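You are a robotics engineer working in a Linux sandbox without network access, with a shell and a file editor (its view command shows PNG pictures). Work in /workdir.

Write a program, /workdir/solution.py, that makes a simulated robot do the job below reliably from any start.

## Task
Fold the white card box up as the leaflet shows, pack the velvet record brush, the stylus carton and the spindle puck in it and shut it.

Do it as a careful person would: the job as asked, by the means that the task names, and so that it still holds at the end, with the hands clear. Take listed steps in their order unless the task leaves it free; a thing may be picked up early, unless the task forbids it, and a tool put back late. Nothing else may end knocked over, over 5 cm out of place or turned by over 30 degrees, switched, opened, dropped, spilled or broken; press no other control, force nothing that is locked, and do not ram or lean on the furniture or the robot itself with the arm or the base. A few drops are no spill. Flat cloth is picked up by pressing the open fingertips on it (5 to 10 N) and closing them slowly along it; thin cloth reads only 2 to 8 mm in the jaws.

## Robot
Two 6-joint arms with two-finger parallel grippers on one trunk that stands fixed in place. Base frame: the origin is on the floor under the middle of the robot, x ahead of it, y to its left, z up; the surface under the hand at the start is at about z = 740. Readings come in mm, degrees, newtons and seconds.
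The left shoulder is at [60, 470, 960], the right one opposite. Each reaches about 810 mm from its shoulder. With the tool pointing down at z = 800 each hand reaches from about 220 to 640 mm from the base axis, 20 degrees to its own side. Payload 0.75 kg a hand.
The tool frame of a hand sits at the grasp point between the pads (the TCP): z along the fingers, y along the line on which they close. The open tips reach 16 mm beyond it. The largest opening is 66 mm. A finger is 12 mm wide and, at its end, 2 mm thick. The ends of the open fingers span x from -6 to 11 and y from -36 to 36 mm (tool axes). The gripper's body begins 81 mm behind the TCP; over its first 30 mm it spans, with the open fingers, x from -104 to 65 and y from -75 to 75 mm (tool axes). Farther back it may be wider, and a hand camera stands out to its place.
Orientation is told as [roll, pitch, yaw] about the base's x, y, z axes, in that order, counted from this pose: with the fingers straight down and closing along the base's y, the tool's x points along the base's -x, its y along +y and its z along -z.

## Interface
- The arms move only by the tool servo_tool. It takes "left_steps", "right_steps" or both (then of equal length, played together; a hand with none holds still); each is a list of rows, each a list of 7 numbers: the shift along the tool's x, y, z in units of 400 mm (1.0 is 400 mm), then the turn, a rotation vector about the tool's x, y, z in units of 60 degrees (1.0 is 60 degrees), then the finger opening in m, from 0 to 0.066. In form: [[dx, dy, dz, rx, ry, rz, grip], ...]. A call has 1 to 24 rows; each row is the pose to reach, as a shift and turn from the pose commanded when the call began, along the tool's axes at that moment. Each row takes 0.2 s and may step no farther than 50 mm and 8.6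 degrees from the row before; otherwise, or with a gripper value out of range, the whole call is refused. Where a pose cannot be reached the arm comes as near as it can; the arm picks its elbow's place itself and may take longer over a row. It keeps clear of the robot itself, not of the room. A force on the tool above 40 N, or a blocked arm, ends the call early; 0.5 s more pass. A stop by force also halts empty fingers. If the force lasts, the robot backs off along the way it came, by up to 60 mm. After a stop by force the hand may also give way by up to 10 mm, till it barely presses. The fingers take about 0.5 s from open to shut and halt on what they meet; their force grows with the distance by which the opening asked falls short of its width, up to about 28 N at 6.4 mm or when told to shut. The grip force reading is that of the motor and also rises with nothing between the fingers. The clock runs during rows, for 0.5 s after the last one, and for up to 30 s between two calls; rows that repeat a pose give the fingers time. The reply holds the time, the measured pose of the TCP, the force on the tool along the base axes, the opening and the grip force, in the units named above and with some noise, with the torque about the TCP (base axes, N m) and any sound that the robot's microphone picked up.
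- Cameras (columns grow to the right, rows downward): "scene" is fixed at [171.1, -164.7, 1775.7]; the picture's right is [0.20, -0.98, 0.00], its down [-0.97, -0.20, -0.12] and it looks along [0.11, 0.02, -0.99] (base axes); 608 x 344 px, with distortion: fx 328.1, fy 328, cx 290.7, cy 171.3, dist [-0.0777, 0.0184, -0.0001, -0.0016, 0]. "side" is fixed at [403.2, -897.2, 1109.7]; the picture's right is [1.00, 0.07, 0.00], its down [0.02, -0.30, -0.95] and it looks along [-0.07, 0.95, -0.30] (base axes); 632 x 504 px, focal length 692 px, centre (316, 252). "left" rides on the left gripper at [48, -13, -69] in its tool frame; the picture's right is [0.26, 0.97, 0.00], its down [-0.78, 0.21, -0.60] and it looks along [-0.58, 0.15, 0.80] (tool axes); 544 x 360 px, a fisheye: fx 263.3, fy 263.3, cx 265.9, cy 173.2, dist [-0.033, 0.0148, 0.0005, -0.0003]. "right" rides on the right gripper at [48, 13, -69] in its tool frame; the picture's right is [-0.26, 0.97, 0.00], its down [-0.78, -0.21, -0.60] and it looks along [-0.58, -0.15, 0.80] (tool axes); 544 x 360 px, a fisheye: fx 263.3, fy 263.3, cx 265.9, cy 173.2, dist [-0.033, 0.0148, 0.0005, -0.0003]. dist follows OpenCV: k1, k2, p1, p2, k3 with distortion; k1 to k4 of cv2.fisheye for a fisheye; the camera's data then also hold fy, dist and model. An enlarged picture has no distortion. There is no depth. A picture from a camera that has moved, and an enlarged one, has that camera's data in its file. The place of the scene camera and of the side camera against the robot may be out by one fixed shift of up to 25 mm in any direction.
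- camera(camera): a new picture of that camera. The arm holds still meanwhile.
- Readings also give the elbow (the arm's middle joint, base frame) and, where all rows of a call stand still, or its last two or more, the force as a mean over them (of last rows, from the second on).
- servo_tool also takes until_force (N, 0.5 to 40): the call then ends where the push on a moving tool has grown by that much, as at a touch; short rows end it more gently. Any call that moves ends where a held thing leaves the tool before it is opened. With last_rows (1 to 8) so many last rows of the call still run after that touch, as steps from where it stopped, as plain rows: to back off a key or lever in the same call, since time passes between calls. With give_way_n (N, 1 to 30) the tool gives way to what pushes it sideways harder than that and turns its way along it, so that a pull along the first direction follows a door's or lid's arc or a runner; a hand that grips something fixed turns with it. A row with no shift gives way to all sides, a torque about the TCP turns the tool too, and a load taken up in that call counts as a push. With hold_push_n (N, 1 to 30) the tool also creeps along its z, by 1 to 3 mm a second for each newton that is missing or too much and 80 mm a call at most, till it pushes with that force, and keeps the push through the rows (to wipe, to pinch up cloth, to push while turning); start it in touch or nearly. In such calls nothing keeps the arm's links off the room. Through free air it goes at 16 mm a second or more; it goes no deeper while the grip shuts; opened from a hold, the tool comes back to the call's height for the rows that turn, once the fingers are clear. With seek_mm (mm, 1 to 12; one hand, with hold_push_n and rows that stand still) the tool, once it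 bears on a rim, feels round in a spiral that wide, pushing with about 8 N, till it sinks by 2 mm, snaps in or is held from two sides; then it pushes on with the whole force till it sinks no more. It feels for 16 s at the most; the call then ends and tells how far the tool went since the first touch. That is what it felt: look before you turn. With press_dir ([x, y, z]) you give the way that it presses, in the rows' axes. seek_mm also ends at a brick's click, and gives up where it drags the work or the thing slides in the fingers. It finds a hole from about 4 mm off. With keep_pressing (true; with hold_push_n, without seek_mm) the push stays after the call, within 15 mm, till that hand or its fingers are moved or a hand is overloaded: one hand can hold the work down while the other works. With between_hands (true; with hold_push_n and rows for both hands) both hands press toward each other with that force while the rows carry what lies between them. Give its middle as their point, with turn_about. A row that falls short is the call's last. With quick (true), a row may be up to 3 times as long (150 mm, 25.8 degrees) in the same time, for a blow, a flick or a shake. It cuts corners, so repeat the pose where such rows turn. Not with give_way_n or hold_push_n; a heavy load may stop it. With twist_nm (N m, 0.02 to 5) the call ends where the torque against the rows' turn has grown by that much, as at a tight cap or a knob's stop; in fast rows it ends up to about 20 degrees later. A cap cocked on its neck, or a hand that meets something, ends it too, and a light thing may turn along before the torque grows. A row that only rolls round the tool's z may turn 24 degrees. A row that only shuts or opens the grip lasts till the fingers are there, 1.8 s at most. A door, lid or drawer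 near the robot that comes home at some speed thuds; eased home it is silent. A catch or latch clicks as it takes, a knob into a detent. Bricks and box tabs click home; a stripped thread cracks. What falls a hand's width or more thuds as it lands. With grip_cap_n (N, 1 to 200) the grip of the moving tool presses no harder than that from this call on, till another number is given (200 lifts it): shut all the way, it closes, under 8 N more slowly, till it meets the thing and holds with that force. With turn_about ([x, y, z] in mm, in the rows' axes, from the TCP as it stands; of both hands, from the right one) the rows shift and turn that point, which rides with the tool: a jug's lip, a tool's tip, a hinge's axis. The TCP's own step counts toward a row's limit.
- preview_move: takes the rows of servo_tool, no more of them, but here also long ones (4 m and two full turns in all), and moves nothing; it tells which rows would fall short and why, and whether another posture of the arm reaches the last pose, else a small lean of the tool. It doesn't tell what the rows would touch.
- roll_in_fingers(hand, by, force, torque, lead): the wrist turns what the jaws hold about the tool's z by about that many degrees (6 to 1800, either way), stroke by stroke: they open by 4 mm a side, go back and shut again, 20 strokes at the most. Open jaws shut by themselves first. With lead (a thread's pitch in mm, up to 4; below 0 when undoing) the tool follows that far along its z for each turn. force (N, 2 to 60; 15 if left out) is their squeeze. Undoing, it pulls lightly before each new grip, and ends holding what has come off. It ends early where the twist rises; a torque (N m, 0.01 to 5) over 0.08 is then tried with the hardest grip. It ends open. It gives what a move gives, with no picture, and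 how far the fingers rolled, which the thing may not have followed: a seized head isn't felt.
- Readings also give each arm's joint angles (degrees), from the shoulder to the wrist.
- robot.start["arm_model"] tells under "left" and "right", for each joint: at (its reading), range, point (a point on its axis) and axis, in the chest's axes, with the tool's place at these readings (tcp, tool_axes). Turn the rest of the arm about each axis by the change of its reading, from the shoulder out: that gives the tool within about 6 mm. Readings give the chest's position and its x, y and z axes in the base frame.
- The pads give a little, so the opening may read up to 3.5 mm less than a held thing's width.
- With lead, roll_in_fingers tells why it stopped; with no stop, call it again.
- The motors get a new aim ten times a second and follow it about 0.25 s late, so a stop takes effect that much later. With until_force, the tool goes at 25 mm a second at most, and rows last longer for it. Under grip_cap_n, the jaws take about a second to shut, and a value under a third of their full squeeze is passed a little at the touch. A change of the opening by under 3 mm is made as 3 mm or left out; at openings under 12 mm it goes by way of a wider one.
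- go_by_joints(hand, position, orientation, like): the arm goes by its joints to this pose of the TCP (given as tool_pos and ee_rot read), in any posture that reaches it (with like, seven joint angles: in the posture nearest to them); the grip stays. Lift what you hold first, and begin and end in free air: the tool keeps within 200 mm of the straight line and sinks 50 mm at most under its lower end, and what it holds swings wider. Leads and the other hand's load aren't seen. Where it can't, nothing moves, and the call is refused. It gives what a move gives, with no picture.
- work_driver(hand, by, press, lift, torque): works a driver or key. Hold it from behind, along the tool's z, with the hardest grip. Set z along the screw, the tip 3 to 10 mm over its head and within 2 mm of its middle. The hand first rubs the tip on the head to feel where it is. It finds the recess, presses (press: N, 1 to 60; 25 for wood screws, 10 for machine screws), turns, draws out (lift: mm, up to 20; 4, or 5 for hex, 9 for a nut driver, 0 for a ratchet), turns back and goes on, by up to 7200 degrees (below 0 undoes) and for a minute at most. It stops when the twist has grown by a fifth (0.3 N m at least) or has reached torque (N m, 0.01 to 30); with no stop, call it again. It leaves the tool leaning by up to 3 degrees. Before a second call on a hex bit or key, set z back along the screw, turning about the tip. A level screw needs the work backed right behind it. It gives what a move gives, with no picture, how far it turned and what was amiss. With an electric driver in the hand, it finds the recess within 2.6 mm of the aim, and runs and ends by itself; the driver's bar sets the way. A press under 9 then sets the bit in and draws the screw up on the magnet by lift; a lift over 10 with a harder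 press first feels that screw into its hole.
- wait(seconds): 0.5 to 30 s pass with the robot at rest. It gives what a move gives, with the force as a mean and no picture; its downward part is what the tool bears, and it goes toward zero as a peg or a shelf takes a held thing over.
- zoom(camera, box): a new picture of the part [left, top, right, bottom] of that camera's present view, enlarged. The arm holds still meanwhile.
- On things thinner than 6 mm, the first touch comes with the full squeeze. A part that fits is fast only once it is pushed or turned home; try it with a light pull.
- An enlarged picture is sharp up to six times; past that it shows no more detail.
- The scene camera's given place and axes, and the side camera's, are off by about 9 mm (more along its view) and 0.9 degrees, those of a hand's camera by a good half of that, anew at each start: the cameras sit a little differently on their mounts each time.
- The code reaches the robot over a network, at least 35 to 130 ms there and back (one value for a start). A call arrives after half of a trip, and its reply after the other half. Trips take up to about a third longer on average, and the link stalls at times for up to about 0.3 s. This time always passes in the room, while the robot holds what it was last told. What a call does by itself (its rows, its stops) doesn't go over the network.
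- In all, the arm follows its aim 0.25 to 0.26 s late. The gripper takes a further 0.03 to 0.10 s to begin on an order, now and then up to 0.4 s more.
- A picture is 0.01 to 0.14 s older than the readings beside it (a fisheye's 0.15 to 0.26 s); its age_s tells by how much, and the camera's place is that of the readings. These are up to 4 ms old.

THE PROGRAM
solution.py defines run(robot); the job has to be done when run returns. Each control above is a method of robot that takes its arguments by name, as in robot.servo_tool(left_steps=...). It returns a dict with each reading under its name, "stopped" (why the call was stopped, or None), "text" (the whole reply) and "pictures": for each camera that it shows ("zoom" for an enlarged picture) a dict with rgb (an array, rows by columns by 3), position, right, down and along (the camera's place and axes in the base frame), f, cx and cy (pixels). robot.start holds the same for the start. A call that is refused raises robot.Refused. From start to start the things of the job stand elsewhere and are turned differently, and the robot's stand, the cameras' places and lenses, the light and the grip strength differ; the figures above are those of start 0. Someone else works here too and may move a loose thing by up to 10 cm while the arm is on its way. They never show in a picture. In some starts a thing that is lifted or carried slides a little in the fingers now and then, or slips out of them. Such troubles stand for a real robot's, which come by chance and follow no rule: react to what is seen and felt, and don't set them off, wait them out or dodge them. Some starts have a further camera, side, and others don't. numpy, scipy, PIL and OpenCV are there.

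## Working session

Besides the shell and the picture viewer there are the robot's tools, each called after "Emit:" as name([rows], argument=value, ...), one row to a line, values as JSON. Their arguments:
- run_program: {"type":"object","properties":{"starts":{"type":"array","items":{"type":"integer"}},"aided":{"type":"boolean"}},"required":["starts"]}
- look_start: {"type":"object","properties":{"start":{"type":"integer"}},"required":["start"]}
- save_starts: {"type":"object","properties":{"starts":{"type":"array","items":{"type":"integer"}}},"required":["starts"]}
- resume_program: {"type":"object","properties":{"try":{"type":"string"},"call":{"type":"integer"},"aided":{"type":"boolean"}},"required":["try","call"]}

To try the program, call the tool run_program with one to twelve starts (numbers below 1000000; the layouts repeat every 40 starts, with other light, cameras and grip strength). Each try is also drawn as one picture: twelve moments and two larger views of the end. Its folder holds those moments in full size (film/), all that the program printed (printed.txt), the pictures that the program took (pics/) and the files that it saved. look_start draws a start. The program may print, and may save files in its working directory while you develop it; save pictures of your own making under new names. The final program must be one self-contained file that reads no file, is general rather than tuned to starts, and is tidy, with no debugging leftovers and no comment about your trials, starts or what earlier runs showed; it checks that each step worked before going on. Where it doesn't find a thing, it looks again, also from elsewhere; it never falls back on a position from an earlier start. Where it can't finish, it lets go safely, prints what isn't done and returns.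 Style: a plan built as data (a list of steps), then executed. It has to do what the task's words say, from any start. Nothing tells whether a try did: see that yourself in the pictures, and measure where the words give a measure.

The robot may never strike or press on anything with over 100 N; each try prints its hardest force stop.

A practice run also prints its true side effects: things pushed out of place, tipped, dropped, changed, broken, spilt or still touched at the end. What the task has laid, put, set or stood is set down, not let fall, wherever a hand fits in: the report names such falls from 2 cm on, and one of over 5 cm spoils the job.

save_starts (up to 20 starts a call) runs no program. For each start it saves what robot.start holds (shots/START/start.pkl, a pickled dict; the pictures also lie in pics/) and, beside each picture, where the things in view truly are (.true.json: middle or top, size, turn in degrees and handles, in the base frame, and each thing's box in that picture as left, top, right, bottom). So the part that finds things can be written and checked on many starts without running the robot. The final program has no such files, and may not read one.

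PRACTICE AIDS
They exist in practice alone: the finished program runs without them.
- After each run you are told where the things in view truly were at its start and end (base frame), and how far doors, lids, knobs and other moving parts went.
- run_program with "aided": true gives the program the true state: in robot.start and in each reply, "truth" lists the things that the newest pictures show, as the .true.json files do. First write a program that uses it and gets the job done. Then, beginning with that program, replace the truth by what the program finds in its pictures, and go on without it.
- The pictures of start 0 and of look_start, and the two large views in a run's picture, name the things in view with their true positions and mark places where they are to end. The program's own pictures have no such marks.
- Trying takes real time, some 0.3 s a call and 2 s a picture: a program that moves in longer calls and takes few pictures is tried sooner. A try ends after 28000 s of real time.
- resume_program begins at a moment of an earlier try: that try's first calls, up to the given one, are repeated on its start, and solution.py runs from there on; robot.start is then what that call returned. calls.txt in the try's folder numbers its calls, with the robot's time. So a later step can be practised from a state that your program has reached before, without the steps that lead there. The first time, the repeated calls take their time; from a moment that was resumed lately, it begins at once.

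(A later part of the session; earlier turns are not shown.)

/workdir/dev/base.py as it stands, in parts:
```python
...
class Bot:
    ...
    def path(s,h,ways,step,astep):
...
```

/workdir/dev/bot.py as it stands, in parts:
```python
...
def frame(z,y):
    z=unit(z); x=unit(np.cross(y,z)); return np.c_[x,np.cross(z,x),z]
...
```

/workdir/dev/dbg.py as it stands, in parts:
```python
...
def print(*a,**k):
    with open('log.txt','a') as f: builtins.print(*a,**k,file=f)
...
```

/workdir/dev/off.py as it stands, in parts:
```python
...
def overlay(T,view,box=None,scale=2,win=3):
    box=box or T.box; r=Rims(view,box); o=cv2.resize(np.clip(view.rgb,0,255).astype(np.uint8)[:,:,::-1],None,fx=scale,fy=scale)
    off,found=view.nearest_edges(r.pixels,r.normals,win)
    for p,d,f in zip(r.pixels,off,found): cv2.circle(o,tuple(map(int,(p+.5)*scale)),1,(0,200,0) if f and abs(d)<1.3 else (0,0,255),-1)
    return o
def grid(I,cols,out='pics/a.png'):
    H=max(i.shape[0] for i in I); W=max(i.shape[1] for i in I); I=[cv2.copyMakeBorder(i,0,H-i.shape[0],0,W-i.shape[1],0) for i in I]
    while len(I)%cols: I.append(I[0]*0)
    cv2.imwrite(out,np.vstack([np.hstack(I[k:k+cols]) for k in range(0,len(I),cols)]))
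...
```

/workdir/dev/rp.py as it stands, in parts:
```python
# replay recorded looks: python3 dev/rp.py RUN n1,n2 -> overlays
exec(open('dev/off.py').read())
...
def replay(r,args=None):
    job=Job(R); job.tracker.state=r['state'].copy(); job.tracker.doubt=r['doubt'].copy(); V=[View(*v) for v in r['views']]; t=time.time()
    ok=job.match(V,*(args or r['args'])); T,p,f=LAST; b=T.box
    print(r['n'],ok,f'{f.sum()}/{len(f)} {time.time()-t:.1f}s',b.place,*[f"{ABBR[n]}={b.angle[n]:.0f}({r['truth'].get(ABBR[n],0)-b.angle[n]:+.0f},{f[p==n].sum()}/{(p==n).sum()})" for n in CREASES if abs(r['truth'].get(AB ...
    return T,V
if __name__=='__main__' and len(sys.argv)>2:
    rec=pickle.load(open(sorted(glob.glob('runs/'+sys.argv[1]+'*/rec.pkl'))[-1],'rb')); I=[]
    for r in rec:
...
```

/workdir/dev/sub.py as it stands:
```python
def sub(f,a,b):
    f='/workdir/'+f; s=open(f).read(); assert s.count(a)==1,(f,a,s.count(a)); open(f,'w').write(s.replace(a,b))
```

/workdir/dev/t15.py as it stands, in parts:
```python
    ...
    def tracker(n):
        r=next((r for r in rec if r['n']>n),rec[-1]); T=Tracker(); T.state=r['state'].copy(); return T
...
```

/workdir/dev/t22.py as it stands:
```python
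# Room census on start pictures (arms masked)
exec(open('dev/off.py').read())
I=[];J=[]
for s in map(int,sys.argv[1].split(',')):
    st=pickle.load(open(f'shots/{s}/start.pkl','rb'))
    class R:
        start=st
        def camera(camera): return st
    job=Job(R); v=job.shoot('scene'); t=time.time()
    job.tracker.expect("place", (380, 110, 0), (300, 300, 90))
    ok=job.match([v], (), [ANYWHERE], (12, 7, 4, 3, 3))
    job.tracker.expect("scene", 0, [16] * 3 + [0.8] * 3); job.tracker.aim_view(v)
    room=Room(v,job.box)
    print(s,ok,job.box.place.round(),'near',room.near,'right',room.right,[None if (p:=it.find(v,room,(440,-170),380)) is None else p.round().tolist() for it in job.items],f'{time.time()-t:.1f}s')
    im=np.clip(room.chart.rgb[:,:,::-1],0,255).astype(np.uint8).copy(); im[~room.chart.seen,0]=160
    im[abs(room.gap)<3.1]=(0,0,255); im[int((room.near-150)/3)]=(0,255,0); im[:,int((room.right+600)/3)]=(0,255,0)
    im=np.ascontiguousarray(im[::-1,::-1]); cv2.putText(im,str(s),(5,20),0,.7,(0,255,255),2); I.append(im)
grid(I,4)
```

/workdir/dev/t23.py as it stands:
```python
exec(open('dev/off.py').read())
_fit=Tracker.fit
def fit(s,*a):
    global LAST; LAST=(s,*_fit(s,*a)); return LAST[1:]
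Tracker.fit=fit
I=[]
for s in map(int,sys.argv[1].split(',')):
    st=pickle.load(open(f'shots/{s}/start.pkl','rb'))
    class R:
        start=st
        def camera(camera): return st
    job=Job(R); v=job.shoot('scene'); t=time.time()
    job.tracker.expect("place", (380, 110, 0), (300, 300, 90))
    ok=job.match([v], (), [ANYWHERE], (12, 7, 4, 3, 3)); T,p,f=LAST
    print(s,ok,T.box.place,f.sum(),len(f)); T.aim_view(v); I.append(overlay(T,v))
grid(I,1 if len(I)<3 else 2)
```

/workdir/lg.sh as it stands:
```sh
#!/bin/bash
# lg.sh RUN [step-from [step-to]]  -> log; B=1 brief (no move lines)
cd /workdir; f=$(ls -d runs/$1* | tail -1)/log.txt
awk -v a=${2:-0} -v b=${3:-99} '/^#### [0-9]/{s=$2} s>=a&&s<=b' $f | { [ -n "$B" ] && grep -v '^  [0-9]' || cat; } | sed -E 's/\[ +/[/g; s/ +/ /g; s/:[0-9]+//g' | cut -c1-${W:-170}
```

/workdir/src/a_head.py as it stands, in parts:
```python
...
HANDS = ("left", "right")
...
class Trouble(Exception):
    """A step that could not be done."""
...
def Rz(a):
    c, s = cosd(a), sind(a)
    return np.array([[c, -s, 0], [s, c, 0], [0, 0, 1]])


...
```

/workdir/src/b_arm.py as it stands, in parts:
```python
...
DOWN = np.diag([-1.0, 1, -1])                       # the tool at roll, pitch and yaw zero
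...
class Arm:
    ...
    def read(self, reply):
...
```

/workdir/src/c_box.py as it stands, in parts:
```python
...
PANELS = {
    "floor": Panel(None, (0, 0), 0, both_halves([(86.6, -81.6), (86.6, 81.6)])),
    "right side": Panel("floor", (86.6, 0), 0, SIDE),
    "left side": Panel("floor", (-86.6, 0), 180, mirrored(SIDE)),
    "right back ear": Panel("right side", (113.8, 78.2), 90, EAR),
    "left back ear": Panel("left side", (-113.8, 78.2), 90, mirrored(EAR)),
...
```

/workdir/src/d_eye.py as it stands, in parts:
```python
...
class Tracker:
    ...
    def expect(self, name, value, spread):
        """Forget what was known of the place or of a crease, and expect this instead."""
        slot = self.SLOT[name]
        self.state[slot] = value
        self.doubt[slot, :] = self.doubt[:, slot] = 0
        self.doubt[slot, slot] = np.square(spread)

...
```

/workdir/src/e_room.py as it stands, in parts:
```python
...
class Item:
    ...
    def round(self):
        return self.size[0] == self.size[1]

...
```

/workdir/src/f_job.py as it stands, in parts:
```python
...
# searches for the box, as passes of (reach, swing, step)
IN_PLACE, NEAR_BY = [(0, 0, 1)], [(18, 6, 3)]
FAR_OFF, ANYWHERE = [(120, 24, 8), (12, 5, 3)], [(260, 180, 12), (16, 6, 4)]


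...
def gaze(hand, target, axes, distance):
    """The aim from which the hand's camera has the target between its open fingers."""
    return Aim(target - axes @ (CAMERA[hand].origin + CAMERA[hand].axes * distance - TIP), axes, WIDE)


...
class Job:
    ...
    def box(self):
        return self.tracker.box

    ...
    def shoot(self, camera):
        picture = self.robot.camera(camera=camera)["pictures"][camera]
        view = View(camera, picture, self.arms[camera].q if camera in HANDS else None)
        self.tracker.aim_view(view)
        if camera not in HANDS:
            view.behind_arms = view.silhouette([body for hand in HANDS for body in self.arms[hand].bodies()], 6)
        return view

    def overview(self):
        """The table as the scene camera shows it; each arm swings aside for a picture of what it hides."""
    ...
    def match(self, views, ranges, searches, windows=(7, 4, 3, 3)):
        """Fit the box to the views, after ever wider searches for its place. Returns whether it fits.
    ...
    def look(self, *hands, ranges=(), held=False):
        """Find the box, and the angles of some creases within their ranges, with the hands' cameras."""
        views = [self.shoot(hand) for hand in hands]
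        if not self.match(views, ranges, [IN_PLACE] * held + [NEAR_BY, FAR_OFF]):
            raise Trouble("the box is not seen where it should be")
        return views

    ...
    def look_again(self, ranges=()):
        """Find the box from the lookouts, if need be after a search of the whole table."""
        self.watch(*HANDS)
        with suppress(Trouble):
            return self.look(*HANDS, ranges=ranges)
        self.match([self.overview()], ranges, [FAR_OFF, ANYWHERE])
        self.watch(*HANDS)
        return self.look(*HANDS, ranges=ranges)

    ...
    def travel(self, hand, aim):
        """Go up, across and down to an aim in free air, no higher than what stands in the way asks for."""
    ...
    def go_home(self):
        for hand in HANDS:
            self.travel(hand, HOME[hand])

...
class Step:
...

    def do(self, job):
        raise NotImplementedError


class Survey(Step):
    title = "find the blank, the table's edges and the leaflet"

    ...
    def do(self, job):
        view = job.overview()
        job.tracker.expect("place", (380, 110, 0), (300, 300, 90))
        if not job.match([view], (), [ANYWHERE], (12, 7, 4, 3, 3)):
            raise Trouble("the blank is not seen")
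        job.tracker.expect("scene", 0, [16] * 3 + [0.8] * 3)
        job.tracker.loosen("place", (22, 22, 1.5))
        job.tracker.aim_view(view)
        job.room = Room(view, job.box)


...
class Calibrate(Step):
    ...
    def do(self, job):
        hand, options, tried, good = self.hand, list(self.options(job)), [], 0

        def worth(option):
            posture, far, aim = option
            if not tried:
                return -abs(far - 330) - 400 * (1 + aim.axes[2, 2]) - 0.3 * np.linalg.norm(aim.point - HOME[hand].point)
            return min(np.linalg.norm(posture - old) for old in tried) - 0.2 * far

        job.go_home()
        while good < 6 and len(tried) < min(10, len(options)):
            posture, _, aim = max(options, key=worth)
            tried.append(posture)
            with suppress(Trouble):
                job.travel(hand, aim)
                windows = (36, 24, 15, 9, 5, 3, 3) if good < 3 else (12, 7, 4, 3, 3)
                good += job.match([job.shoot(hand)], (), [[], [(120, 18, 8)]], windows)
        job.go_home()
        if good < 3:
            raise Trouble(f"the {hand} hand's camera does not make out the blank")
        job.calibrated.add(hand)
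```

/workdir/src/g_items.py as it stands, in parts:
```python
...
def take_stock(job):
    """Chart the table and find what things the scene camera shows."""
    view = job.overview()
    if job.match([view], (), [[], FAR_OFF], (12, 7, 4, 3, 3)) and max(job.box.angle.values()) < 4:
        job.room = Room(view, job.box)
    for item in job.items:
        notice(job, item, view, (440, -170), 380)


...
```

View /workdir/pics/a.png

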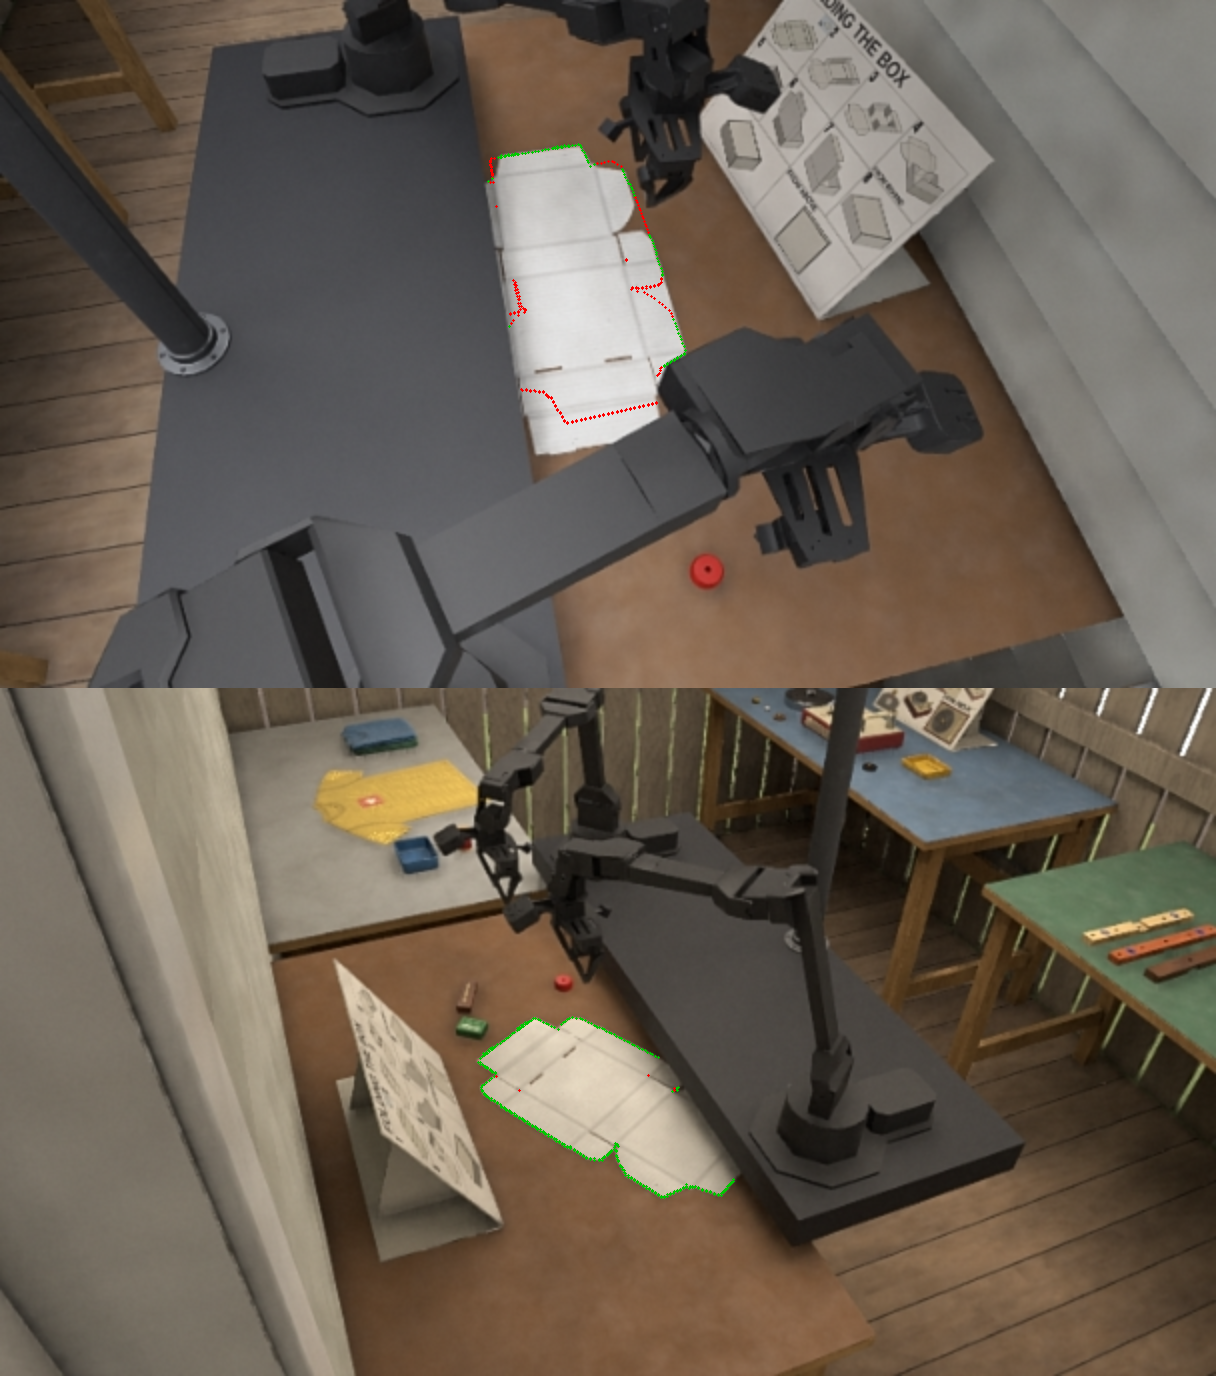

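```bash
cd /workdir && python3 - <<'E'
import sys; sys.path.insert(0,'dev')
from sub import sub
sub('src/f_job.py','''IN_PLACE, NEAR_BY = [(0, 0, 1)], [(18, 6, 3)]
FAR_OFF, ANYWHERE = [(120, 24, 8), (12, 5, 3)], [(260, 180, 12), (16, 6, 4)]
''','''IN_PLACE, NEAR_BY, FAR_OFF = [(0, 0, 1)], [(18, 6, 3)], [(120, 24, 8), (12, 5, 3)]
ANYWHERE, ANY_WAY_ROUND = [(260, 56, 10), (16, 6, 4)], [(260, 180, 12), (16, 6, 4)]
# windows, in pixels, within which a camera that is not yet calibrated may show an edge
ROUGH, ROUGHER = (12, 7, 4, 3, 3), (36, 24, 15, 9, 5, 3, 3)
''')
sub('src/f_job.py','''        self.match([self.overview()], ranges, [FAR_OFF, ANYWHERE])''','''        self.match([self.overview()], ranges, [FAR_OFF, ANYWHERE, ANY_WAY_ROUND])''')
sub('src/f_job.py','''    def do(self, job):
        view = job.overview()
        job.tracker.expect("place", (380, 110, 0), (300, 300, 90))
        if not job.match([view], (), [ANYWHERE], (12, 7, 4, 3, 3)):
            raise Trouble("the blank is not seen")
''','''    def hand_finds(self, job, hand):
        job.travel(hand, gaze(hand, job.box.frame.origin, Rz(90 if hand == "right" else -90) @ DOWN, 400))
        view = job.shoot(hand)
        job.go_home()
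        return job.match([view], (), [ANYWHERE, ANY_WAY_ROUND], ROUGHER)

    def do(self, job):
        view = job.overview()
        job.tracker.expect("place", (380, 110, 0), (300, 300, 90))
        if not (job.match([view], (), [ANYWHERE, ANY_WAY_ROUND], ROUGH) or any(self.hand_finds(job, hand) for hand in HANDS)):
            raise Trouble("the blank is not seen")
''')
sub('src/f_job.py','''                windows = (36, 24, 15, 9, 5, 3, 3) if good < 3 else (12, 7, 4, 3, 3)
                good += job.match([job.shoot(hand)], (), [[], [(120, 18, 8)]], windows)''','''                good += job.match([job.shoot(hand)], (), [[], [(120, 18, 8)]], ROUGHER if good < 3 else ROUGH)''')
sub('src/g_items.py','[[], FAR_OFF], (12, 7, 4, 3, 3))','[[], FAR_OFF], ROUGH)')
E
sed -i 's/\[ANYWHERE\], (12, 7, 4, 3, 3)/[ANYWHERE,ANY_WAY_ROUND], ROUGH/' dev/t22.py dev/t23.py; python3 dev/t23.py 49,58,41,81,18,98,0,40 ; cat src/i_fold.py
```

```text
49 False [ 288.78  227.3  -176.6 ] 100 292
58 True [320.03 127.33  30.1 ] 313 319
41 True [459.79 245.71  33.28] 285 338
81 True [442.48 273.28  34.78] 275 341
18 True [330.05 133.89  29.49] 257 271
98 True [319.36 130.22  29.77] 178 213
0 True [301.77 -10.23   3.36] 160 222
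40 True [295.61 -25.84   4.54] 193 241


# ---------------------------------------------------------------- folding with one hand

SET_SHARE = 0.63                    # how much of a further bend a crease keeps
PRESS = 20.0
DWELL = 9.0                         # seconds for which a crease is held bent, so that it keeps more


def rim_in_hand(length, angle, inset, roll):
    """Where a panel's rim lies from the inner finger's end: across the jaws and up along them."""
    rim = np.array([length * cosd(angle) + inset, length * sind(angle) - CARD / 2])
    return rim @ [cosd(roll), sind(roll)], rim @ [-sind(roll), cosd(roll)]


def span_at(length, angle, inset, roll):
    """The span at which the outer finger holds a panel at this angle."""
    if angle - roll > 90:
        return (CARD / 2 * (1 + cosd(angle)) + inset * sind(angle)) / sind(angle - roll)
    across, up = rim_in_hand(length, angle, inset, roll)
    return across + CARD / 2 * sind(angle - roll) - 0.07 * max(up, 0)


@dataclass
class Pinch(Step):
    """Fold a panel up stroke by stroke, far beyond the angle at which it is to rest.

    The inner finger holds the card down beside the crease. The outer one sticks to the panel's rim
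    and takes it along while the hand rolls over the inner finger's end.
    """
    name: str
    rest: float                     # the least angle at which it is to rest
    bend: float                     # how far a stroke bends it at the most
    squeeze: float = None           # how far a last squeeze bends it, where the strokes are not enough
    deep: float = 44.0              # how far from the crease the inner finger stands for that
    flip: int = 1
    along: float = 0.0
    station: tuple = MAIN_STATION
    hand = "left"
    inset = 40.0

    @property
    def title(self):
        return f"fold the {self.name}"

    @property
    def length(self):
        return PANELS[self.name].length

    @property
    def ranges(self):
        return [{self.name: (0, 104)}] + [{ear: (-56, 8)} for ear in carried_by(self.name)[1:]]

    def angle(self, box):
        return max(box.angle[self.name], 0)

    def aim(self, crease, inset, z, roll, span, **rest):
        axes = crease.axes @ Ry(-roll) @ Rz(-90 * self.flip) @ DOWN
        return Aim(crease(-inset, self.along, z), axes, span, -self.flip, **rest)

    def poses(self, box):
        crease = box.crease(self.name)
        stages = [(4, 1.5, -2.7, WIDE), (4, 60, 0, WIDE), (4, 1.5, 30, WIDE)] + [(self.deep, 1.5, 45, 16)] * (self.bend > 90)
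        return [(self.hand, self.aim(crease, *stage)) for stage in stages]

    def done(self, job):
        return self.angle(job.box) >= job.enough(self.name, self.rest)

    def do(self, job):
        hand, more = self.hand, 0.0
        for _ in range(9):
            bring(job, self)
            job.watch(other(hand))
            job.approach(hand, self.aim(job.box.crease(self.name), min(self.inset, 20), 0, 0, WIDE), other(hand))
            squeezing, last = self.squeeze and self.angle(job.box) > 68, False
            try:
                if squeezing:
                    last = self.press_over(job, min(self.squeeze + more, self.squeeze + 6))
                else:
                    last = self.stroke(job, self.bend + more) and not self.squeeze
            except Trouble as trouble:
                print(f"A stroke on the {self.name} broke off: {trouble}")
            job.bends[self.name] += last
            for _ in range(3):
                with suppress(Trouble):
                    self.come_off(job)
                    break
            job.hover(hand, job.arms[hand].aim)
            job.look(*HANDS, ranges=self.ranges[:None if squeezing else 1])
            if self.done(job):
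                return
            more += last * min((self.rest + 2 - self.angle(job.box)) / SET_SHARE, 8)

    def set_on(self, job, deepest, roll):
        """Set the open hand astride the panel and press. Returns the crease as the hand has found it, and the inset."""
        angle, crease = self.angle(job.box), Box(job.box.place).crease(self.name)
        inset = min(WIDE - self.length * cosd(angle) - CARD / 2 * sind(angle) - 4.3, deepest)
        job.press(self.hand, self.aim(crease, inset, CARD / 2, roll, WIDE), PRESS)
        u, along, z = crease.local(job.arms[self.hand].aim.point)
        return crease.child((0, along - self.along, z), np.eye(3)), -u

    def come_off(self, job):
        """Open the fingers and roll them upright before the push ends: a rolled one may take the card along."""
        arm = job.arms[self.hand]
        level = self.aim(Box(job.box.place).crease(self.name), 0, 0, 0, WIDE)
        rolled = level.axes[:, 2] @ arm.aim.axes[:, 2] < cosd(10)
        held = replace(arm.aim.seen_as(level), span=arm.opening, grip=None, push=-0.8 * PRESS * rolled * Z)
        opening = [replace(held, span=span) for span in np.arange(held.span, WIDE + 6, 6).clip(0, WIDE)]
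        upright = replace(level, point=held.point, push=held.push)
        job.arms.move(self.hand, *opening, rest=0)
        job.arms.move(self.hand, opening[-1].toward(upright, 0.85), upright.moved(8 * Z, push=np.zeros(3)), grip_cap_n=200)
        arm.bias[:] = 0

    def stroke(self, job, goal):
        """Returns whether the stroke was to reach the goal."""
        arms, hand, length, start = job.arms, self.hand, self.length, self.angle(job.box)
        first, last, cap, short = (-2.7, 30, 10, 8) if start < 8 else (0, 45, 7, 5)
        crease, inset = self.set_on(job, self.inset, first)
        push, up = crease.axes @ [-4, 0, -PRESS], rim_in_hand(length, start, inset, first)[1]
        path = []
        for roll in np.linspace(first, last, int((last - first) / 2.9) + 1):
            angle = roll + np.degrees(np.arcsin(min((up + inset * sind(roll) + CARD / 2 * cosd(roll)) / length, 0.9999)))
            span = span_at(length, angle, inset, roll)
            path.append(self.aim(crease, inset, 1.2 * sind(roll), roll, span, grip=span - short,
                                 push=push - 0.7 * cap * sind(roll) * Z))
            if angle > goal:
                break
        arms.move(hand, path[0], rest=3, grip_cap_n=cap)
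        arms.move(hand, *path[1:], rest=0)
        if inset > 19 and goal > max(angle, 125) and span > span_at(length, goal - 6, inset, roll):
            spans = np.linspace(span, span_at(length, goal, inset, roll), int(span / 5) + 2)[1:]
            arms.move(hand, *(self.aim(crease, inset, 1.2 * sind(roll), roll, s, grip=s - 4, push=push) for s in spans),
                      rest=3, grip_cap_n=16)
            arms.wait(DWELL)
            angle = goal
        return angle >= goal

    def press_over(self, job, goal):
        """Lean the outer finger on the upright panel and squeeze it down."""
        arms, hand = job.arms, self.hand
        crease, inset = self.set_on(job, self.deep, 0)

        def rolled(span, inward=2, **rest):
            return self.aim(crease, inset, 1.2 * sind(45), 45, span, push=crease.axes @ [-inward, 0, -PRESS], **rest)

        half_way = span_at(self.length, 136, inset, 45)
        arms.move(hand, rolled(WIDE), swing=4)
        arms.move(hand, *map(rolled, np.linspace(WIDE, half_way, 8)[1:]), rest=2)
        slid_to = -crease.local(arms[hand].now(rolled(half_way)).point)[0]
        end = span_at(self.length, goal, min(inset, slid_to + 1), 45) - 1
        spans = end + 2 + (half_way - end - 2) * 0.75 ** np.arange(1, 12)
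        arms.move(hand, *(rolled(span, 3, grip=end) for span in spans), grip_cap_n=20)
        arms.wait(DWELL)
        return True


@dataclass
class Curl(Pinch):
    """Bend the front wall's far end up a little, so that a finger gets under it."""
    hand = "right"
    inset = 3.5
    ranges = [{"wall top": (0, 18)}]

    def angle(self, box):
        return max(box.angle["wall top"] + box.angle["inner wall"], 0)


# ---------------------------------------------------------------- folding with both hands

def hold_down(job, hand, where, force=16.0, flat=True):
    """Keep the box still with a fingertip at the aim that where(box) gives."""
    job.approach(hand, where(job.box), other(hand), height=120)
    job.press(hand, where(job.box), force, flat)


@dataclass
class Ear(Step):
    """Turn an ear in while the other hand holds the card down: first swept round, then squeezed against its side."""
    name: str
    rest: float                     # the least angle at which it is to rest
    bend: float
    station = MAIN_STATION

    def __post_init__(self):
        self.title, self.ranges = f"turn the {self.name} in", [{self.name: (-56, 104)}]
        self.sx, self.sy = np.sign(PANELS[self.name].crease)
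        self.hand = "left" if self.sy > 0 else "right"

    def holder(self, box):
        y, heading = (-115, 80) if self.sy > 0 else (45, -80)
        return fingertip(box.frame(0, y, CARD), box.frame.axes @ Rz(heading) @ Ry(-22) @ DOWN)

    def aim(self, box, angle, finger, radius=38.0, span=WIDE, squeezing=False):
        """The inner (1) or the outer finger (-1) on the ear's outside; squeezing, the outer one backs the side wall."""
        x, y = 87 - radius * sind(angle) + 1.5 * cosd(angle), 78.2 + radius * cosd(angle) + 1.5 * sind(angle)
        axes = box.frame.axes @ Rx(-20 * self.sy) @ Rz(90 * self.sy) @ DOWN
        return Aim(box.frame(self.sx * x, self.sy * y, 11), axes, span - x * squeezing, finger * self.sx * self.sy, 1)

    def poses(self, box):
        aims = [self.aim(box, -56, -1, 50), self.aim(box, 95, -1), self.aim(box, 20, 1, 42), self.aim(box, 125, 1),
                self.aim(box, self.bend, 1, span=88.5, squeezing=True)]
        return [(self.hand, aim) for aim in aims] + [(other(self.hand), self.holder(box))]

    def done(self, job):
        return job.box.angle[self.name] >= job.enough(self.name, self.rest)

    def do(self, job):
        hand, bend = self.hand, self.bend
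        job.watch(hand)
        hold_down(job, other(hand), self.holder)
        job.approach(hand, self.aim(job.box, 0, -1))
        for _ in range(5):
            start = job.box.angle[self.name]
            squeezed = start > 35
            if squeezed:
                self.squeeze(job, bend)
            else:
                self.sweep(job)
            job.bends[self.name] += squeezed
            job.hover(hand, job.arms[hand].aim)
            job.look(hand, ranges=[{self.name: (start - 8, 104)}])
            if self.done(job):
                break
            bend = min(bend + squeezed * (self.rest + 3 - job.box.angle[self.name]) / SET_SHARE, 170)
        job.let_go(other(hand))

    def sweep(self, job):
        box, start = job.box, min(job.box.angle[self.name], 0)
        job.travel(self.hand, self.aim(box, min(start - 22, -56), -1, 50))
        job.arms.move(self.hand, *(self.aim(box, angle, -1) for angle in np.linspace(start, 95, 7)), step=8)
        job.arms.move(self.hand, *(self.aim(box, angle, -1) for angle in (70, 45, 22)), step=12)

    def squeeze(self, job, bend):
        arms, hand, box, start = job.arms, self.hand, job.box, job.box.angle[self.name]

        def between(angle, side):
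            return self.aim(box, angle, 1, span=side, squeezing=True)

        job.travel(hand, self.aim(box, start - 27, 1, 42))
        arms.settle(hand)
        arms.move(hand, *(self.aim(box, angle, 1) for angle in np.linspace(start, 125, 5)), step=8)
        arms.move(hand, *(between(125, side) for side in np.linspace(114, 90, 4)))
        arms.move(hand, *(between(angle, 88.5) for angle in np.linspace(125, bend, 6)[1:]), step=4, rest=10, grip_cap_n=14)
        arms.move(hand, *(between(angle, 90) for angle in (145, 130, 115, 100)),
                  self.aim(box, 85, 1), self.aim(box, 66, 1), step=10, grip_cap_n=200)


class FrontWall(Step):
    """Raise the front wall, roll its far end over the ears and squeeze it home until the tabs click.

    Of two creases in a row the softer one takes all the bend, so the finger always pushes close to the one that is to bend.
    """

    title = "roll the front wall over the ears"
    station = MAIN_STATION
    ranges = [{"front wall": (0, 90), "wall top": (0, 90)}]
    RAISED = [{"front wall": (0, 60), "wall top": (0, 27)}]
    HOME = {"front wall": 89.5, "wall top": 80, "inner wall": 99.5,
            **dict.fromkeys(("right side", "left side", "right front ear", "left front ear"), 89.5)}
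    PUSH = [(10, 44), (22, 44), (35, 44), (50, 44), (65, 40), (80, 32), (95, 24)]       # wall, lean of the finger
    # the inner finger's way round the wall's upper crease and its distance from it, span, push
    ROLL = [(28, 16, 50, 12), (52, 16, 46, 12), (76, 16.5, 40, 13), (98, 17, 34, 15), (112, 17.5, 28, 17)]
    DOWN_INSIDE = [(117, 32, 33, 5), (121, 42, 42, 3), (135, 43, 34, 3)]

    @staticmethod
    def holder(box):
        return fingertip(box.frame(0, 40, CARD), box.frame.axes @ Rx(-32) @ DOWN)

    @staticmethod
    def astride(box, y, z, span, lean=0, finger=1, **rest):
        return Aim(box.frame(0, y, z), box.frame.axes @ Rx(lean) @ DOWN, span, finger, **rest)

    def under_rim(self, box, wall, curl, push=0.0):
        """The back of the shut fingers under the rim of the wall's curled end."""
        end = box.folded({"front wall": wall, "wall top": 0, "inner wall": curl}).panel("inner wall")
        y, z = box.frame.local(end(PANELS["inner wall"].length, 0, -CARD / 2))[1:]
        return self.astride(box, y + 2, max(z - 12, 3), 0, 40, push=push * box.frame.axes[:, 1])

    def behind(self, box, wall, lean, span=0.0, finger=1):
        """A finger's end on the outside of the wall itself."""
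        y, z = box.frame.local(box.folded({"front wall": wall}).panel("front wall")(45, 0, -CARD))[1:]
        return self.astride(box, y, z, span, lean, finger)

    def over_top(self, box, angle, radius, span, push):
        """The inner finger pressing the end of the upright wall round its upper crease."""
        y, z = box.frame.local(box.folded({"front wall": 90}).crease("wall top").origin)[1:]
        return self.astride(box, y + radius * sind(angle), z + radius * cosd(angle), span,
                            push=push * box.frame.axes @ [0, max(cosd(angle + 12), 0.15), -sind(angle + 12)])

    def poses(self, box):
        aims = [self.under_rim(box, 0, 10).moved(-25 * Y), self.behind(box, *self.PUSH[0]).moved(-9 * Y),
                self.astride(box, -41, 54, 56), self.astride(box, -62, 14, 21, -6)]
        return [("right", aim) for aim in aims] + [("left", self.holder(box))]

    @staticmethod
    def curl(box):
        return box.angle["wall top"] + box.angle["inner wall"]

    def done(self, job):
        return job.box.angle["front wall"] > 83 and self.curl(job.box) > 168

    def do(self, job):
        job.watch("right")
        hold_down(job, "left", self.holder, 22)
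        job.look("right", held=True)
        if job.box.angle["front wall"] < 30 and self.curl(job.box) < 60:
            self.lift(job)
        if self.curl(job.box) < 60:
            self.roll_over(job)
        else:
            self.push_up(job)
        self.squeeze_home(job)
        job.let_go("left")
        if job.arms.heard.count("click") < 2:
            raise Trouble("the tabs have not clicked home")
        for name, angle in self.HOME.items():
            job.tracker.expect(name, angle, 0.2)
        job.locked.update(self.HOME)
        job.watch(*HANDS)
        job.look(*HANDS)

    def lift(self, job):
        """Lift the wall by its end until the finger gets under the wall itself, and push it upright."""
        arms, box = job.arms, job.box
        start, curl, back = box.angle["front wall"], self.curl(box), box.frame.axes[:, 1]
        job.travel("right", self.under_rim(box, start, curl).moved(-16 * back))
        arms.settle("right")
        rise = [(start, curl), (start + 3, curl + 10), (max(start, 16), curl + 15), (32, curl + 20)]
        push = [self.behind(box, *stage) for stage in self.PUSH]
        arms.move("right", *(self.under_rim(box, *stage, 3) for stage in rise), push[0].moved(-9 * back), step=6, rest=0)
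        arms.move("right", *push, step=7, rest=5)
        arms.move("right", *push[:2:-1], push[3].moved(-55 * back), step=14)
        job.hover("right", Aim(box.frame(-75, -90, 0), box.frame.axes @ DOWN), 170)
        job.look("right", ranges=self.RAISED, held=True)
        if job.box.angle["front wall"] < 30:
            raise Trouble("the front wall has not come up")

    def roll_over(self, job):
        arms, box = job.arms, job.box
        start, back = box.angle["front wall"], box.frame.axes[:, 1]
        push = [self.behind(box, start, 44), *(self.behind(box, *stage) for stage in self.PUSH if stage[0] > start + 5)]
        job.travel("right", push[0].moved(-45 * back))
        arms.move("right", *push, step=10, rest=0)
        top = replace(self.over_top(box, 2, 14, 0, 0), push=2 * back)
        arms.move("right", *(replace(top, span=span) for span in np.linspace(0, 50, 9)), step=5, swing=4)
        arms.move("right", *(self.over_top(box, *stage) for stage in self.ROLL), step=4, rest=4)
        arms.move("right", *(self.over_top(box, *stage) for stage in self.DOWN_INSIDE), step=4)

    def push_up(self, job):
        """Raise a wall whose end is bent well over: the outer finger behind it, the inner one above that end."""
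        arms, box, start = job.arms, job.box, min(job.box.angle["front wall"], 80)
        first = self.behind(box, start, 40, WIDE, -1).moved(box.frame.axes @ [0, -10, 0])
        job.travel("right", first.moved(-50 * first.axes[:, 2]))
        arms.move("right", first, *(self.behind(box, wall, 40, WIDE, -1) for wall in np.linspace(start, 89, 5)), step=7)
        arms.move("right", *(self.behind(box, 89, *stage, -1) for stage in ((35, 56), (28, 51), (15, 46), (4, 45))), step=4, swing=3)
        arms.move("right", *(self.over_top(box, *stage) for stage in self.DOWN_INSIDE[1:]), step=4)

    def squeeze_home(self, job):
        """Squeeze the doubled wall and rock the hand: one way lifts the tabs over the floor, the other drives them in."""
        arms, box = job.arms, job.box

        def squeezing(lean, span, grip=0):
            return self.astride(box, -83.3, 15, span, lean, -1, grip=grip)

        arms.move("right", self.astride(box, -56, 17, 28, -2), self.astride(box, -62, 14, 21, -6), step=4)
        arms.heard = ""
        arms.move("right", squeezing(-6, 17), rest=3, grip_cap_n=200)
        for stroke in range(5):
            if stroke and arms["right"].opening < 11:
                arms.move("right", squeezing(-6, 13, 13), squeezing(7, 13, 13), swing=4)
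            for lean in (7, -7):
                arms.move("right", squeezing(lean, arms["right"].opening), swing=3, rest=3)
            if arms.heard.count("click") > 1:
                break
        arms.move("right", self.astride(box, -90, 15, 30, 0, -1), rest=3)
        arms.move("right", arms["right"].aim.moved(80 * Z))
```

```bash
cd /workdir && sed -i 's/global LAST; LAST=(s,\*_fit(s,\*a)); return/global LAST; print("  from",s.box.place); LAST=(s,*_fit(s,*a)); print("  ",s.box.place,LAST[2].sum(),len(LAST[2])); return/' dev/t23.py && sed -i 's/\[ANYWHERE,ANY_WAY_ROUND\]/[ANYWHERE]/' dev/t23.py && python3 dev/t23.py 49
```

```text
  from [330.    -4.     3.33]
   [329.79  -4.05   2.9 ] 107 398
49 False [329.79  -4.05   2.9 ] 107 398
```

View /workdir/pics/a.png

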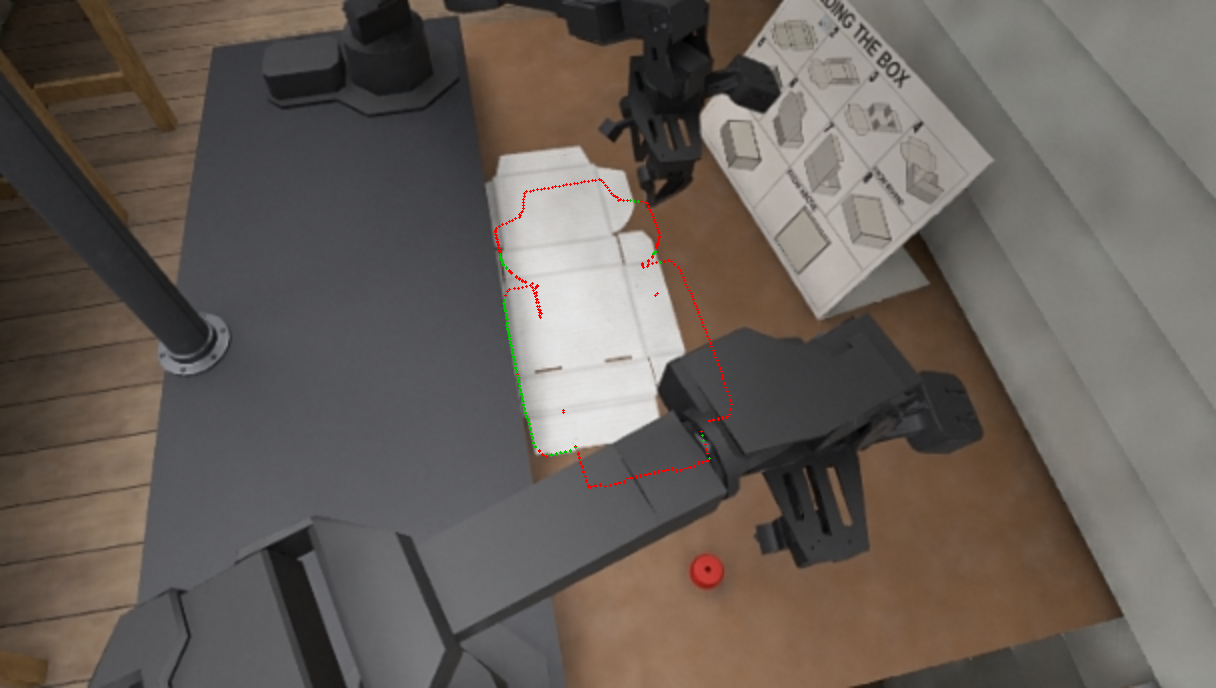

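```bash
cd /workdir && sed -n 1,75p src/c_box.py; ./lg.sh 086_start52 6 7 | grep '^\*'
```

```text
# ---------------------------------------------------------------- the box

CARD = 3.0
WALL_TOP = 56.3                                     # height of the rolled front wall


@dataclass
class Panel:
    """A panel of the flat blank: its parent, the middle of its crease, the way it points from there."""
    parent: str
    crease: tuple
    heading: float
    outline: list

    @cached_property
    def flat(self):
        """Frame of the crease on the flat blank: x across the panel, y along the crease, z to the inside."""
        return Frame(np.array([*self.crease, CARD / 2]), Rz(self.heading))

    @cached_property
    def corners(self):
        return self.flat.local([(x, y, CARD / 2) for x, y in self.outline])

    @cached_property
    def length(self):
        return self.corners[:, 0].max()


def mirrored(outline, sx=-1, sy=1):
    return [(sx * x, sy * y) for x, y in outline][::sx * sy]


def both_halves(outline):
    return outline + mirrored(outline)


SIDE = [(86.6, -79.1), (140, -79.1), (140, 79.1), (86.6, 79.1)]
EAR = [(89.8, 78.2), (137.8, 78.2), (137.8, 119), (127.7, 138.6), (89.8, 138.6)]
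TAB = [(32, -196.5), (62.5, -196.5), (65, -193.4), (29.5, -193.4)]
WING = [(82, 141.5), (92, 143.5), (101, 150), (109, 159), (118, 173.5), (127.3, 191), (127.3, 264.3), (82, 281.4)]
PANELS = {
    "floor": Panel(None, (0, 0), 0, both_halves([(86.6, -81.6), (86.6, 81.6)])),
    "right side": Panel("floor", (86.6, 0), 0, SIDE),
    "left side": Panel("floor", (-86.6, 0), 180, mirrored(SIDE)),
    "right back ear": Panel("right side", (113.8, 78.2), 90, EAR),
    "left back ear": Panel("left side", (-113.8, 78.2), 90, mirrored(EAR)),
    "right front ear": Panel("right side", (113.8, -78.2), -90, mirrored(EAR, 1, -1)),
    "left front ear": Panel("left side", (-113.8, -78.2), -90, mirrored(EAR, -1, -1)),
    "front wall": Panel("floor", (0, -81.6), -90, both_halves([(88, -134.8), (88, -81.6)])),
    "wall top": Panel("front wall", (0, -134.8), -90, both_halves([(84.2, -141.4), (84.2, -134.8)])),
    "inner wall": Panel("wall top", (0, -141.4), -90, both_halves([(81.2, -193.4), (84, -141.4)])),
    "right tab": Panel("inner wall", (47, -193.4), -90, TAB),
    "left tab": Panel("inner wall", (-47, -193.4), -90, mirrored(TAB)),
    "back wall": Panel("floor", (0, 81.6), 90, both_halves([(87, 81.6), (87, 134.6)])),
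    "lid": Panel("back wall", (0, 134.6), 90, both_halves([(82.3, 134.6), (82.3, 288.8)])),
    "right wing": Panel("lid", (82, 228), 0, WING),
    "left wing": Panel("lid", (-82, 228), 180, mirrored(WING)),
    "flap": Panel("lid", (0, 288.8), 90, both_halves([(77.3, 288.8), (65.8, 333.4)])),
}
CREASES = [name for name, panel in PANELS.items() if panel.parent and not name.endswith("tab")]


def carried_by(*names):
    """These panels and all that hang on them."""
    found = []
    for name, panel in PANELS.items():
        if name in names or panel.parent in found:
            found.append(name)
    return found


class Solid:
    """A panel as a convex slab with white faces and dark cut edges, and points along its rims."""

* 252 look<slide l+r ok 152/162 at [431.4 107.3 6.1] d[0.4 3.3 0.1]
* 262 look<slide l+r ok 183/188 at [407.7 -3.9 0.5] d[1.7 3.1 0.5]
* 266 look<approach l+r ok 373/405 at [407.9 -4. 0.4] d[1.9 3. 0.4]
* 272 look<approach r ok 91/109 at [408.4 -3.2 0.5] d[2.4 2.8 0.5]
* 277 look<do r ok 88/115 at [408.7 -2.9 0.4] d[2.7 3.1 0.4] RS=91(-2~0.9) RFE=44(+2~0.8)
* 284 look<do r ok 130/149 at [408.2 -2.3 0.5] d[3.2 3.7 0.5] RFE=87(+1~0.7)
* 290 look<approach l+r ok 356/379 at [407.8 -3.3 0.6] d[1.8 2.7 0.6]
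* 295 look<approach r ok 105/117 at [409.2 -3.8 0.4] d[4.2 2.2 0.4]
* 300 look<do r ok 84/110 at [409.1 -3.3 0.3] d[4.1 2.7 0.3] LS=96(-5~1.7) LFE=84(-39~1.2)
```

```bash
cd /workdir && python3 - <<'E'
import sys; sys.path.insert(0,'dev')
from sub import sub
sub('src/i_fold.py','''            job.look(hand, ranges=[{self.name: (start - 8, 104)}])
''','''            job.look(hand, ranges=[{PANELS[self.name].parent: (82, 100), self.name: (start - 8, 104 if squeezed else 64)}])
''')
E
cat > dev/t24.py <<'E'
# replay ear looks with joint side range
import sys; RUNS=sys.argv[1].split(','); sys.argv=sys.argv[:1]
exec(open('dev/rp.py').read())
for RUN in RUNS:
  for f in sorted(glob.glob('runs/'+RUN+'*/rec.pkl')):
    print(f)
    for r in pickle.load(open(f,'rb')):
        rg=r['args'][0]
        if len(rg)==1 and len(rg[0])==1 and 'ear' in list(rg[0])[0] and len(r['views'])==1:
            n,(lo,hi)=list(rg[0].items())[0]
            replay(r,([{PANELS[n].parent:(82,100),n:(lo,104 if lo+8>35 else 64)}],*r['args'][1:]))
E
python3 dev/t24.py 086 2>&1 | cut -c1-150
```

```text
runs/086_start10/rec.pkl
253 True 92/96 0.9s [414.38   2.4    1.61]
260 True 123/126 0.7s [413.87   1.92   1.13]
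276 True 97/103 1.0s [413.19   2.76   1.18]
283 True 90/100 0.7s [413.66   3.33   1.16]
299 True 118/125 1.0s [412.9    1.08   1.42]
306 True 185/193 0.9s [410.96   0.23   1.73]
322 True 146/147 1.2s [411.97  -0.04   1.97]
329 True 154/156 0.8s [412.32   0.38   2.02]
runs/086_start16/rec.pkl
306 True 103/106 0.9s [414.25   4.39   0.41]
313 True 157/161 0.8s [413.49   4.84   0.37]
329 True 102/105 1.1s [413.92   3.46   0.33]
336 True 90/99 0.7s [414.06   2.84   0.26]
352 True 133/136 1.0s [412.56   3.4    0.52]
359 True 194/197 0.9s [412.21   3.22   0.64]
375 True 145/146 1.1s [412.85   3.06   0.83]
382 False 146/170 2.0s [413.52   2.63   0.58] LS=96(-7,4/27)
runs/086_start18/rec.pkl
306 True 98/106 0.9s [403.72   9.85   0.85]
313 True 118/120 0.7s [403.54   9.89   0.87]
329 True 99/103 1.0s [403.53   9.38   0.97]
336 True 78/88 1.6s [403.34   9.33   1.11]
352 True 127/135 1.0s [402.51   9.91   1.04]
359 True 167/175 0.8s [401.96   9.51   1.16]
375 True 148/150 1.1s [403.69  10.3    1.66]
382 True 158/170 0.7s [402.92   9.34   1.16] LS=96(-6,16/27)
runs/086_start19/rec.pkl
281 True 84/104 0.9s [412.4    1.42   1.43] LS=97(-1,0/8)
288 True 96/118 0.7s [412.59   1.46   1.41] LS=98(-1,0/8)
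304 True 101/104 1.0s [412.44   1.13   1.48]
311 True 94/104 0.7s [411.47   1.99   2.03]
327 True 125/135 1.0s [411.81   0.31   1.57]
334 True 184/191 0.8s [410.04  -0.22   1.79]
350 True 145/146 1.2s [411.87   0.53   2.22]
357 True 141/143 0.7s [412.27   0.56   2.12]
runs/086_start41/rec.pkl
303 True 106/109 0.9s [413.91   1.68   1.28]
310 True 130/132 0.7s [413.05   2.7    1.37]
326 True 101/103 1.1s [413.     1.12   1.42]
333 True 90/96 0.7s [413.62   0.58   1.37]
349 True 124/129 1.0s [411.2    2.89   1.83]
357 True 190/195 0.9s [410.55   2.83   1.86]
373 True 148/148 1.2s [411.81   3.56   2.05]
380 True 150/152 0.8s [413.01   3.38   1.86]
runs/086_start44/rec.pkl
265 True 102/105 1.0s [411.82   0.32   1.22]
272 True 142/145 0.8s [411.45   0.55   1.24]
288 True 99/104 1.1s [411.69   0.49   1.27]
295 True 97/103 0.7s [410.89   1.13   1.64]
311 True 133/141 1.1s [411.91   0.95   1.43]
318 True 186/193 0.9s [411.48   0.63   1.4 ]
334 True 143/146 1.2s [412.23   0.74   1.55]
341 False 153/174 1.9s [412.98   0.91   1.53] LS=96(-6,8/27)
runs/086_start49/rec.pkl
runs/086_start52/rec.pkl
277 True 98/115 0.9s [408.92  -2.96   0.34] LS=97(-1,0/8)
284 True 130/149 0.8s [407.89  -2.4    0.55] LS=97(-1,0/9)
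300 True 102/106 1.2s [408.78  -3.41   0.41]
316 True 132/134 1.0s [406.91  -2.58   0.59] LFE=84(-39,0/0)
323 True 172/173 0.8s [406.44  -2.63   0.67] LFE=84(-39,0/0)
339 True 150/150 1.2s [406.83  -2.83   0.81] LFE=84(-39,0/0)
346 True 166/174 0.8s [407.59  -3.03   0.71] LS=96(-4,18/26) LFE=84(-39,0/0)
```

```bash
cd /workdir && ./lg.sh 086_start16 9 9 | grep '^\*'; cat > dev/t25.py <<'E'
import sys; sys.argv=sys.argv[:1]
exec(open('dev/rp.py').read())
I=[]
for RUN,N in (('086_start16',382),('086_start44',341)):
    r=[r for r in pickle.load(open(f'runs/{RUN}/rec.pkl','rb')) if r['n']==N][0]
    rg=r['args'][0]; n,(lo,hi)=list(rg[0].items())[0]
    print(r['state'][33:].round(), {k:v for k,v in r['truth'].items() if k in('LS','LBE')})
    T,V=replay(r,([{PANELS[n].parent:(82,100),n:(lo,104)}],[NEAR_BY])); I.append(overlay(T,V[0],scale=1.6))
    T,V=replay(r); I.append(overlay(T,V[0],scale=1.6))
grid(I,2)
E
python3 dev/t25.py
```

```text
* 365 look<approach r+l ok 477/509 at [412.5 3.6 0.8] d[-1.5 -2.4 -0.2]
* 370 look<approach l ok 152/153 at [412. 3.3 0.8] d[-2. -2.7 -0.2]
* 375 look<do l ok 145/146 at [412.8 3.1 0.8] d[-1.2 -2.9 -0.2] LBE=46(-0~0.6)
* 382 look<do l ok 147/148 at [413.8 2.6 0.6] d[-1.2 -3.4 -0.4] LBE=93(+0~0.6)
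[88. 88. 93. 46. 88. 87.  0. -0. -0. -0.  0.  0. -0. -0.] {'LS': 89.1, 'LBE': 93.1}
382 False 146/170 0.8s [413.52   2.63   0.58] LS=96(-7,4/27)
382 True 147/148 0.4s [413.75   2.64   0.61]
[90. 88. 92. 47. 86. 86.  0. -0. -0.  0.  0.  0. -0. -0.] {'LS': 90.1, 'LBE': 93.1}
341 False 153/174 0.7s [412.98   0.91   1.53] LS=96(-6,8/27)
341 True 151/153 0.4s [413.1    0.87   1.55]
```

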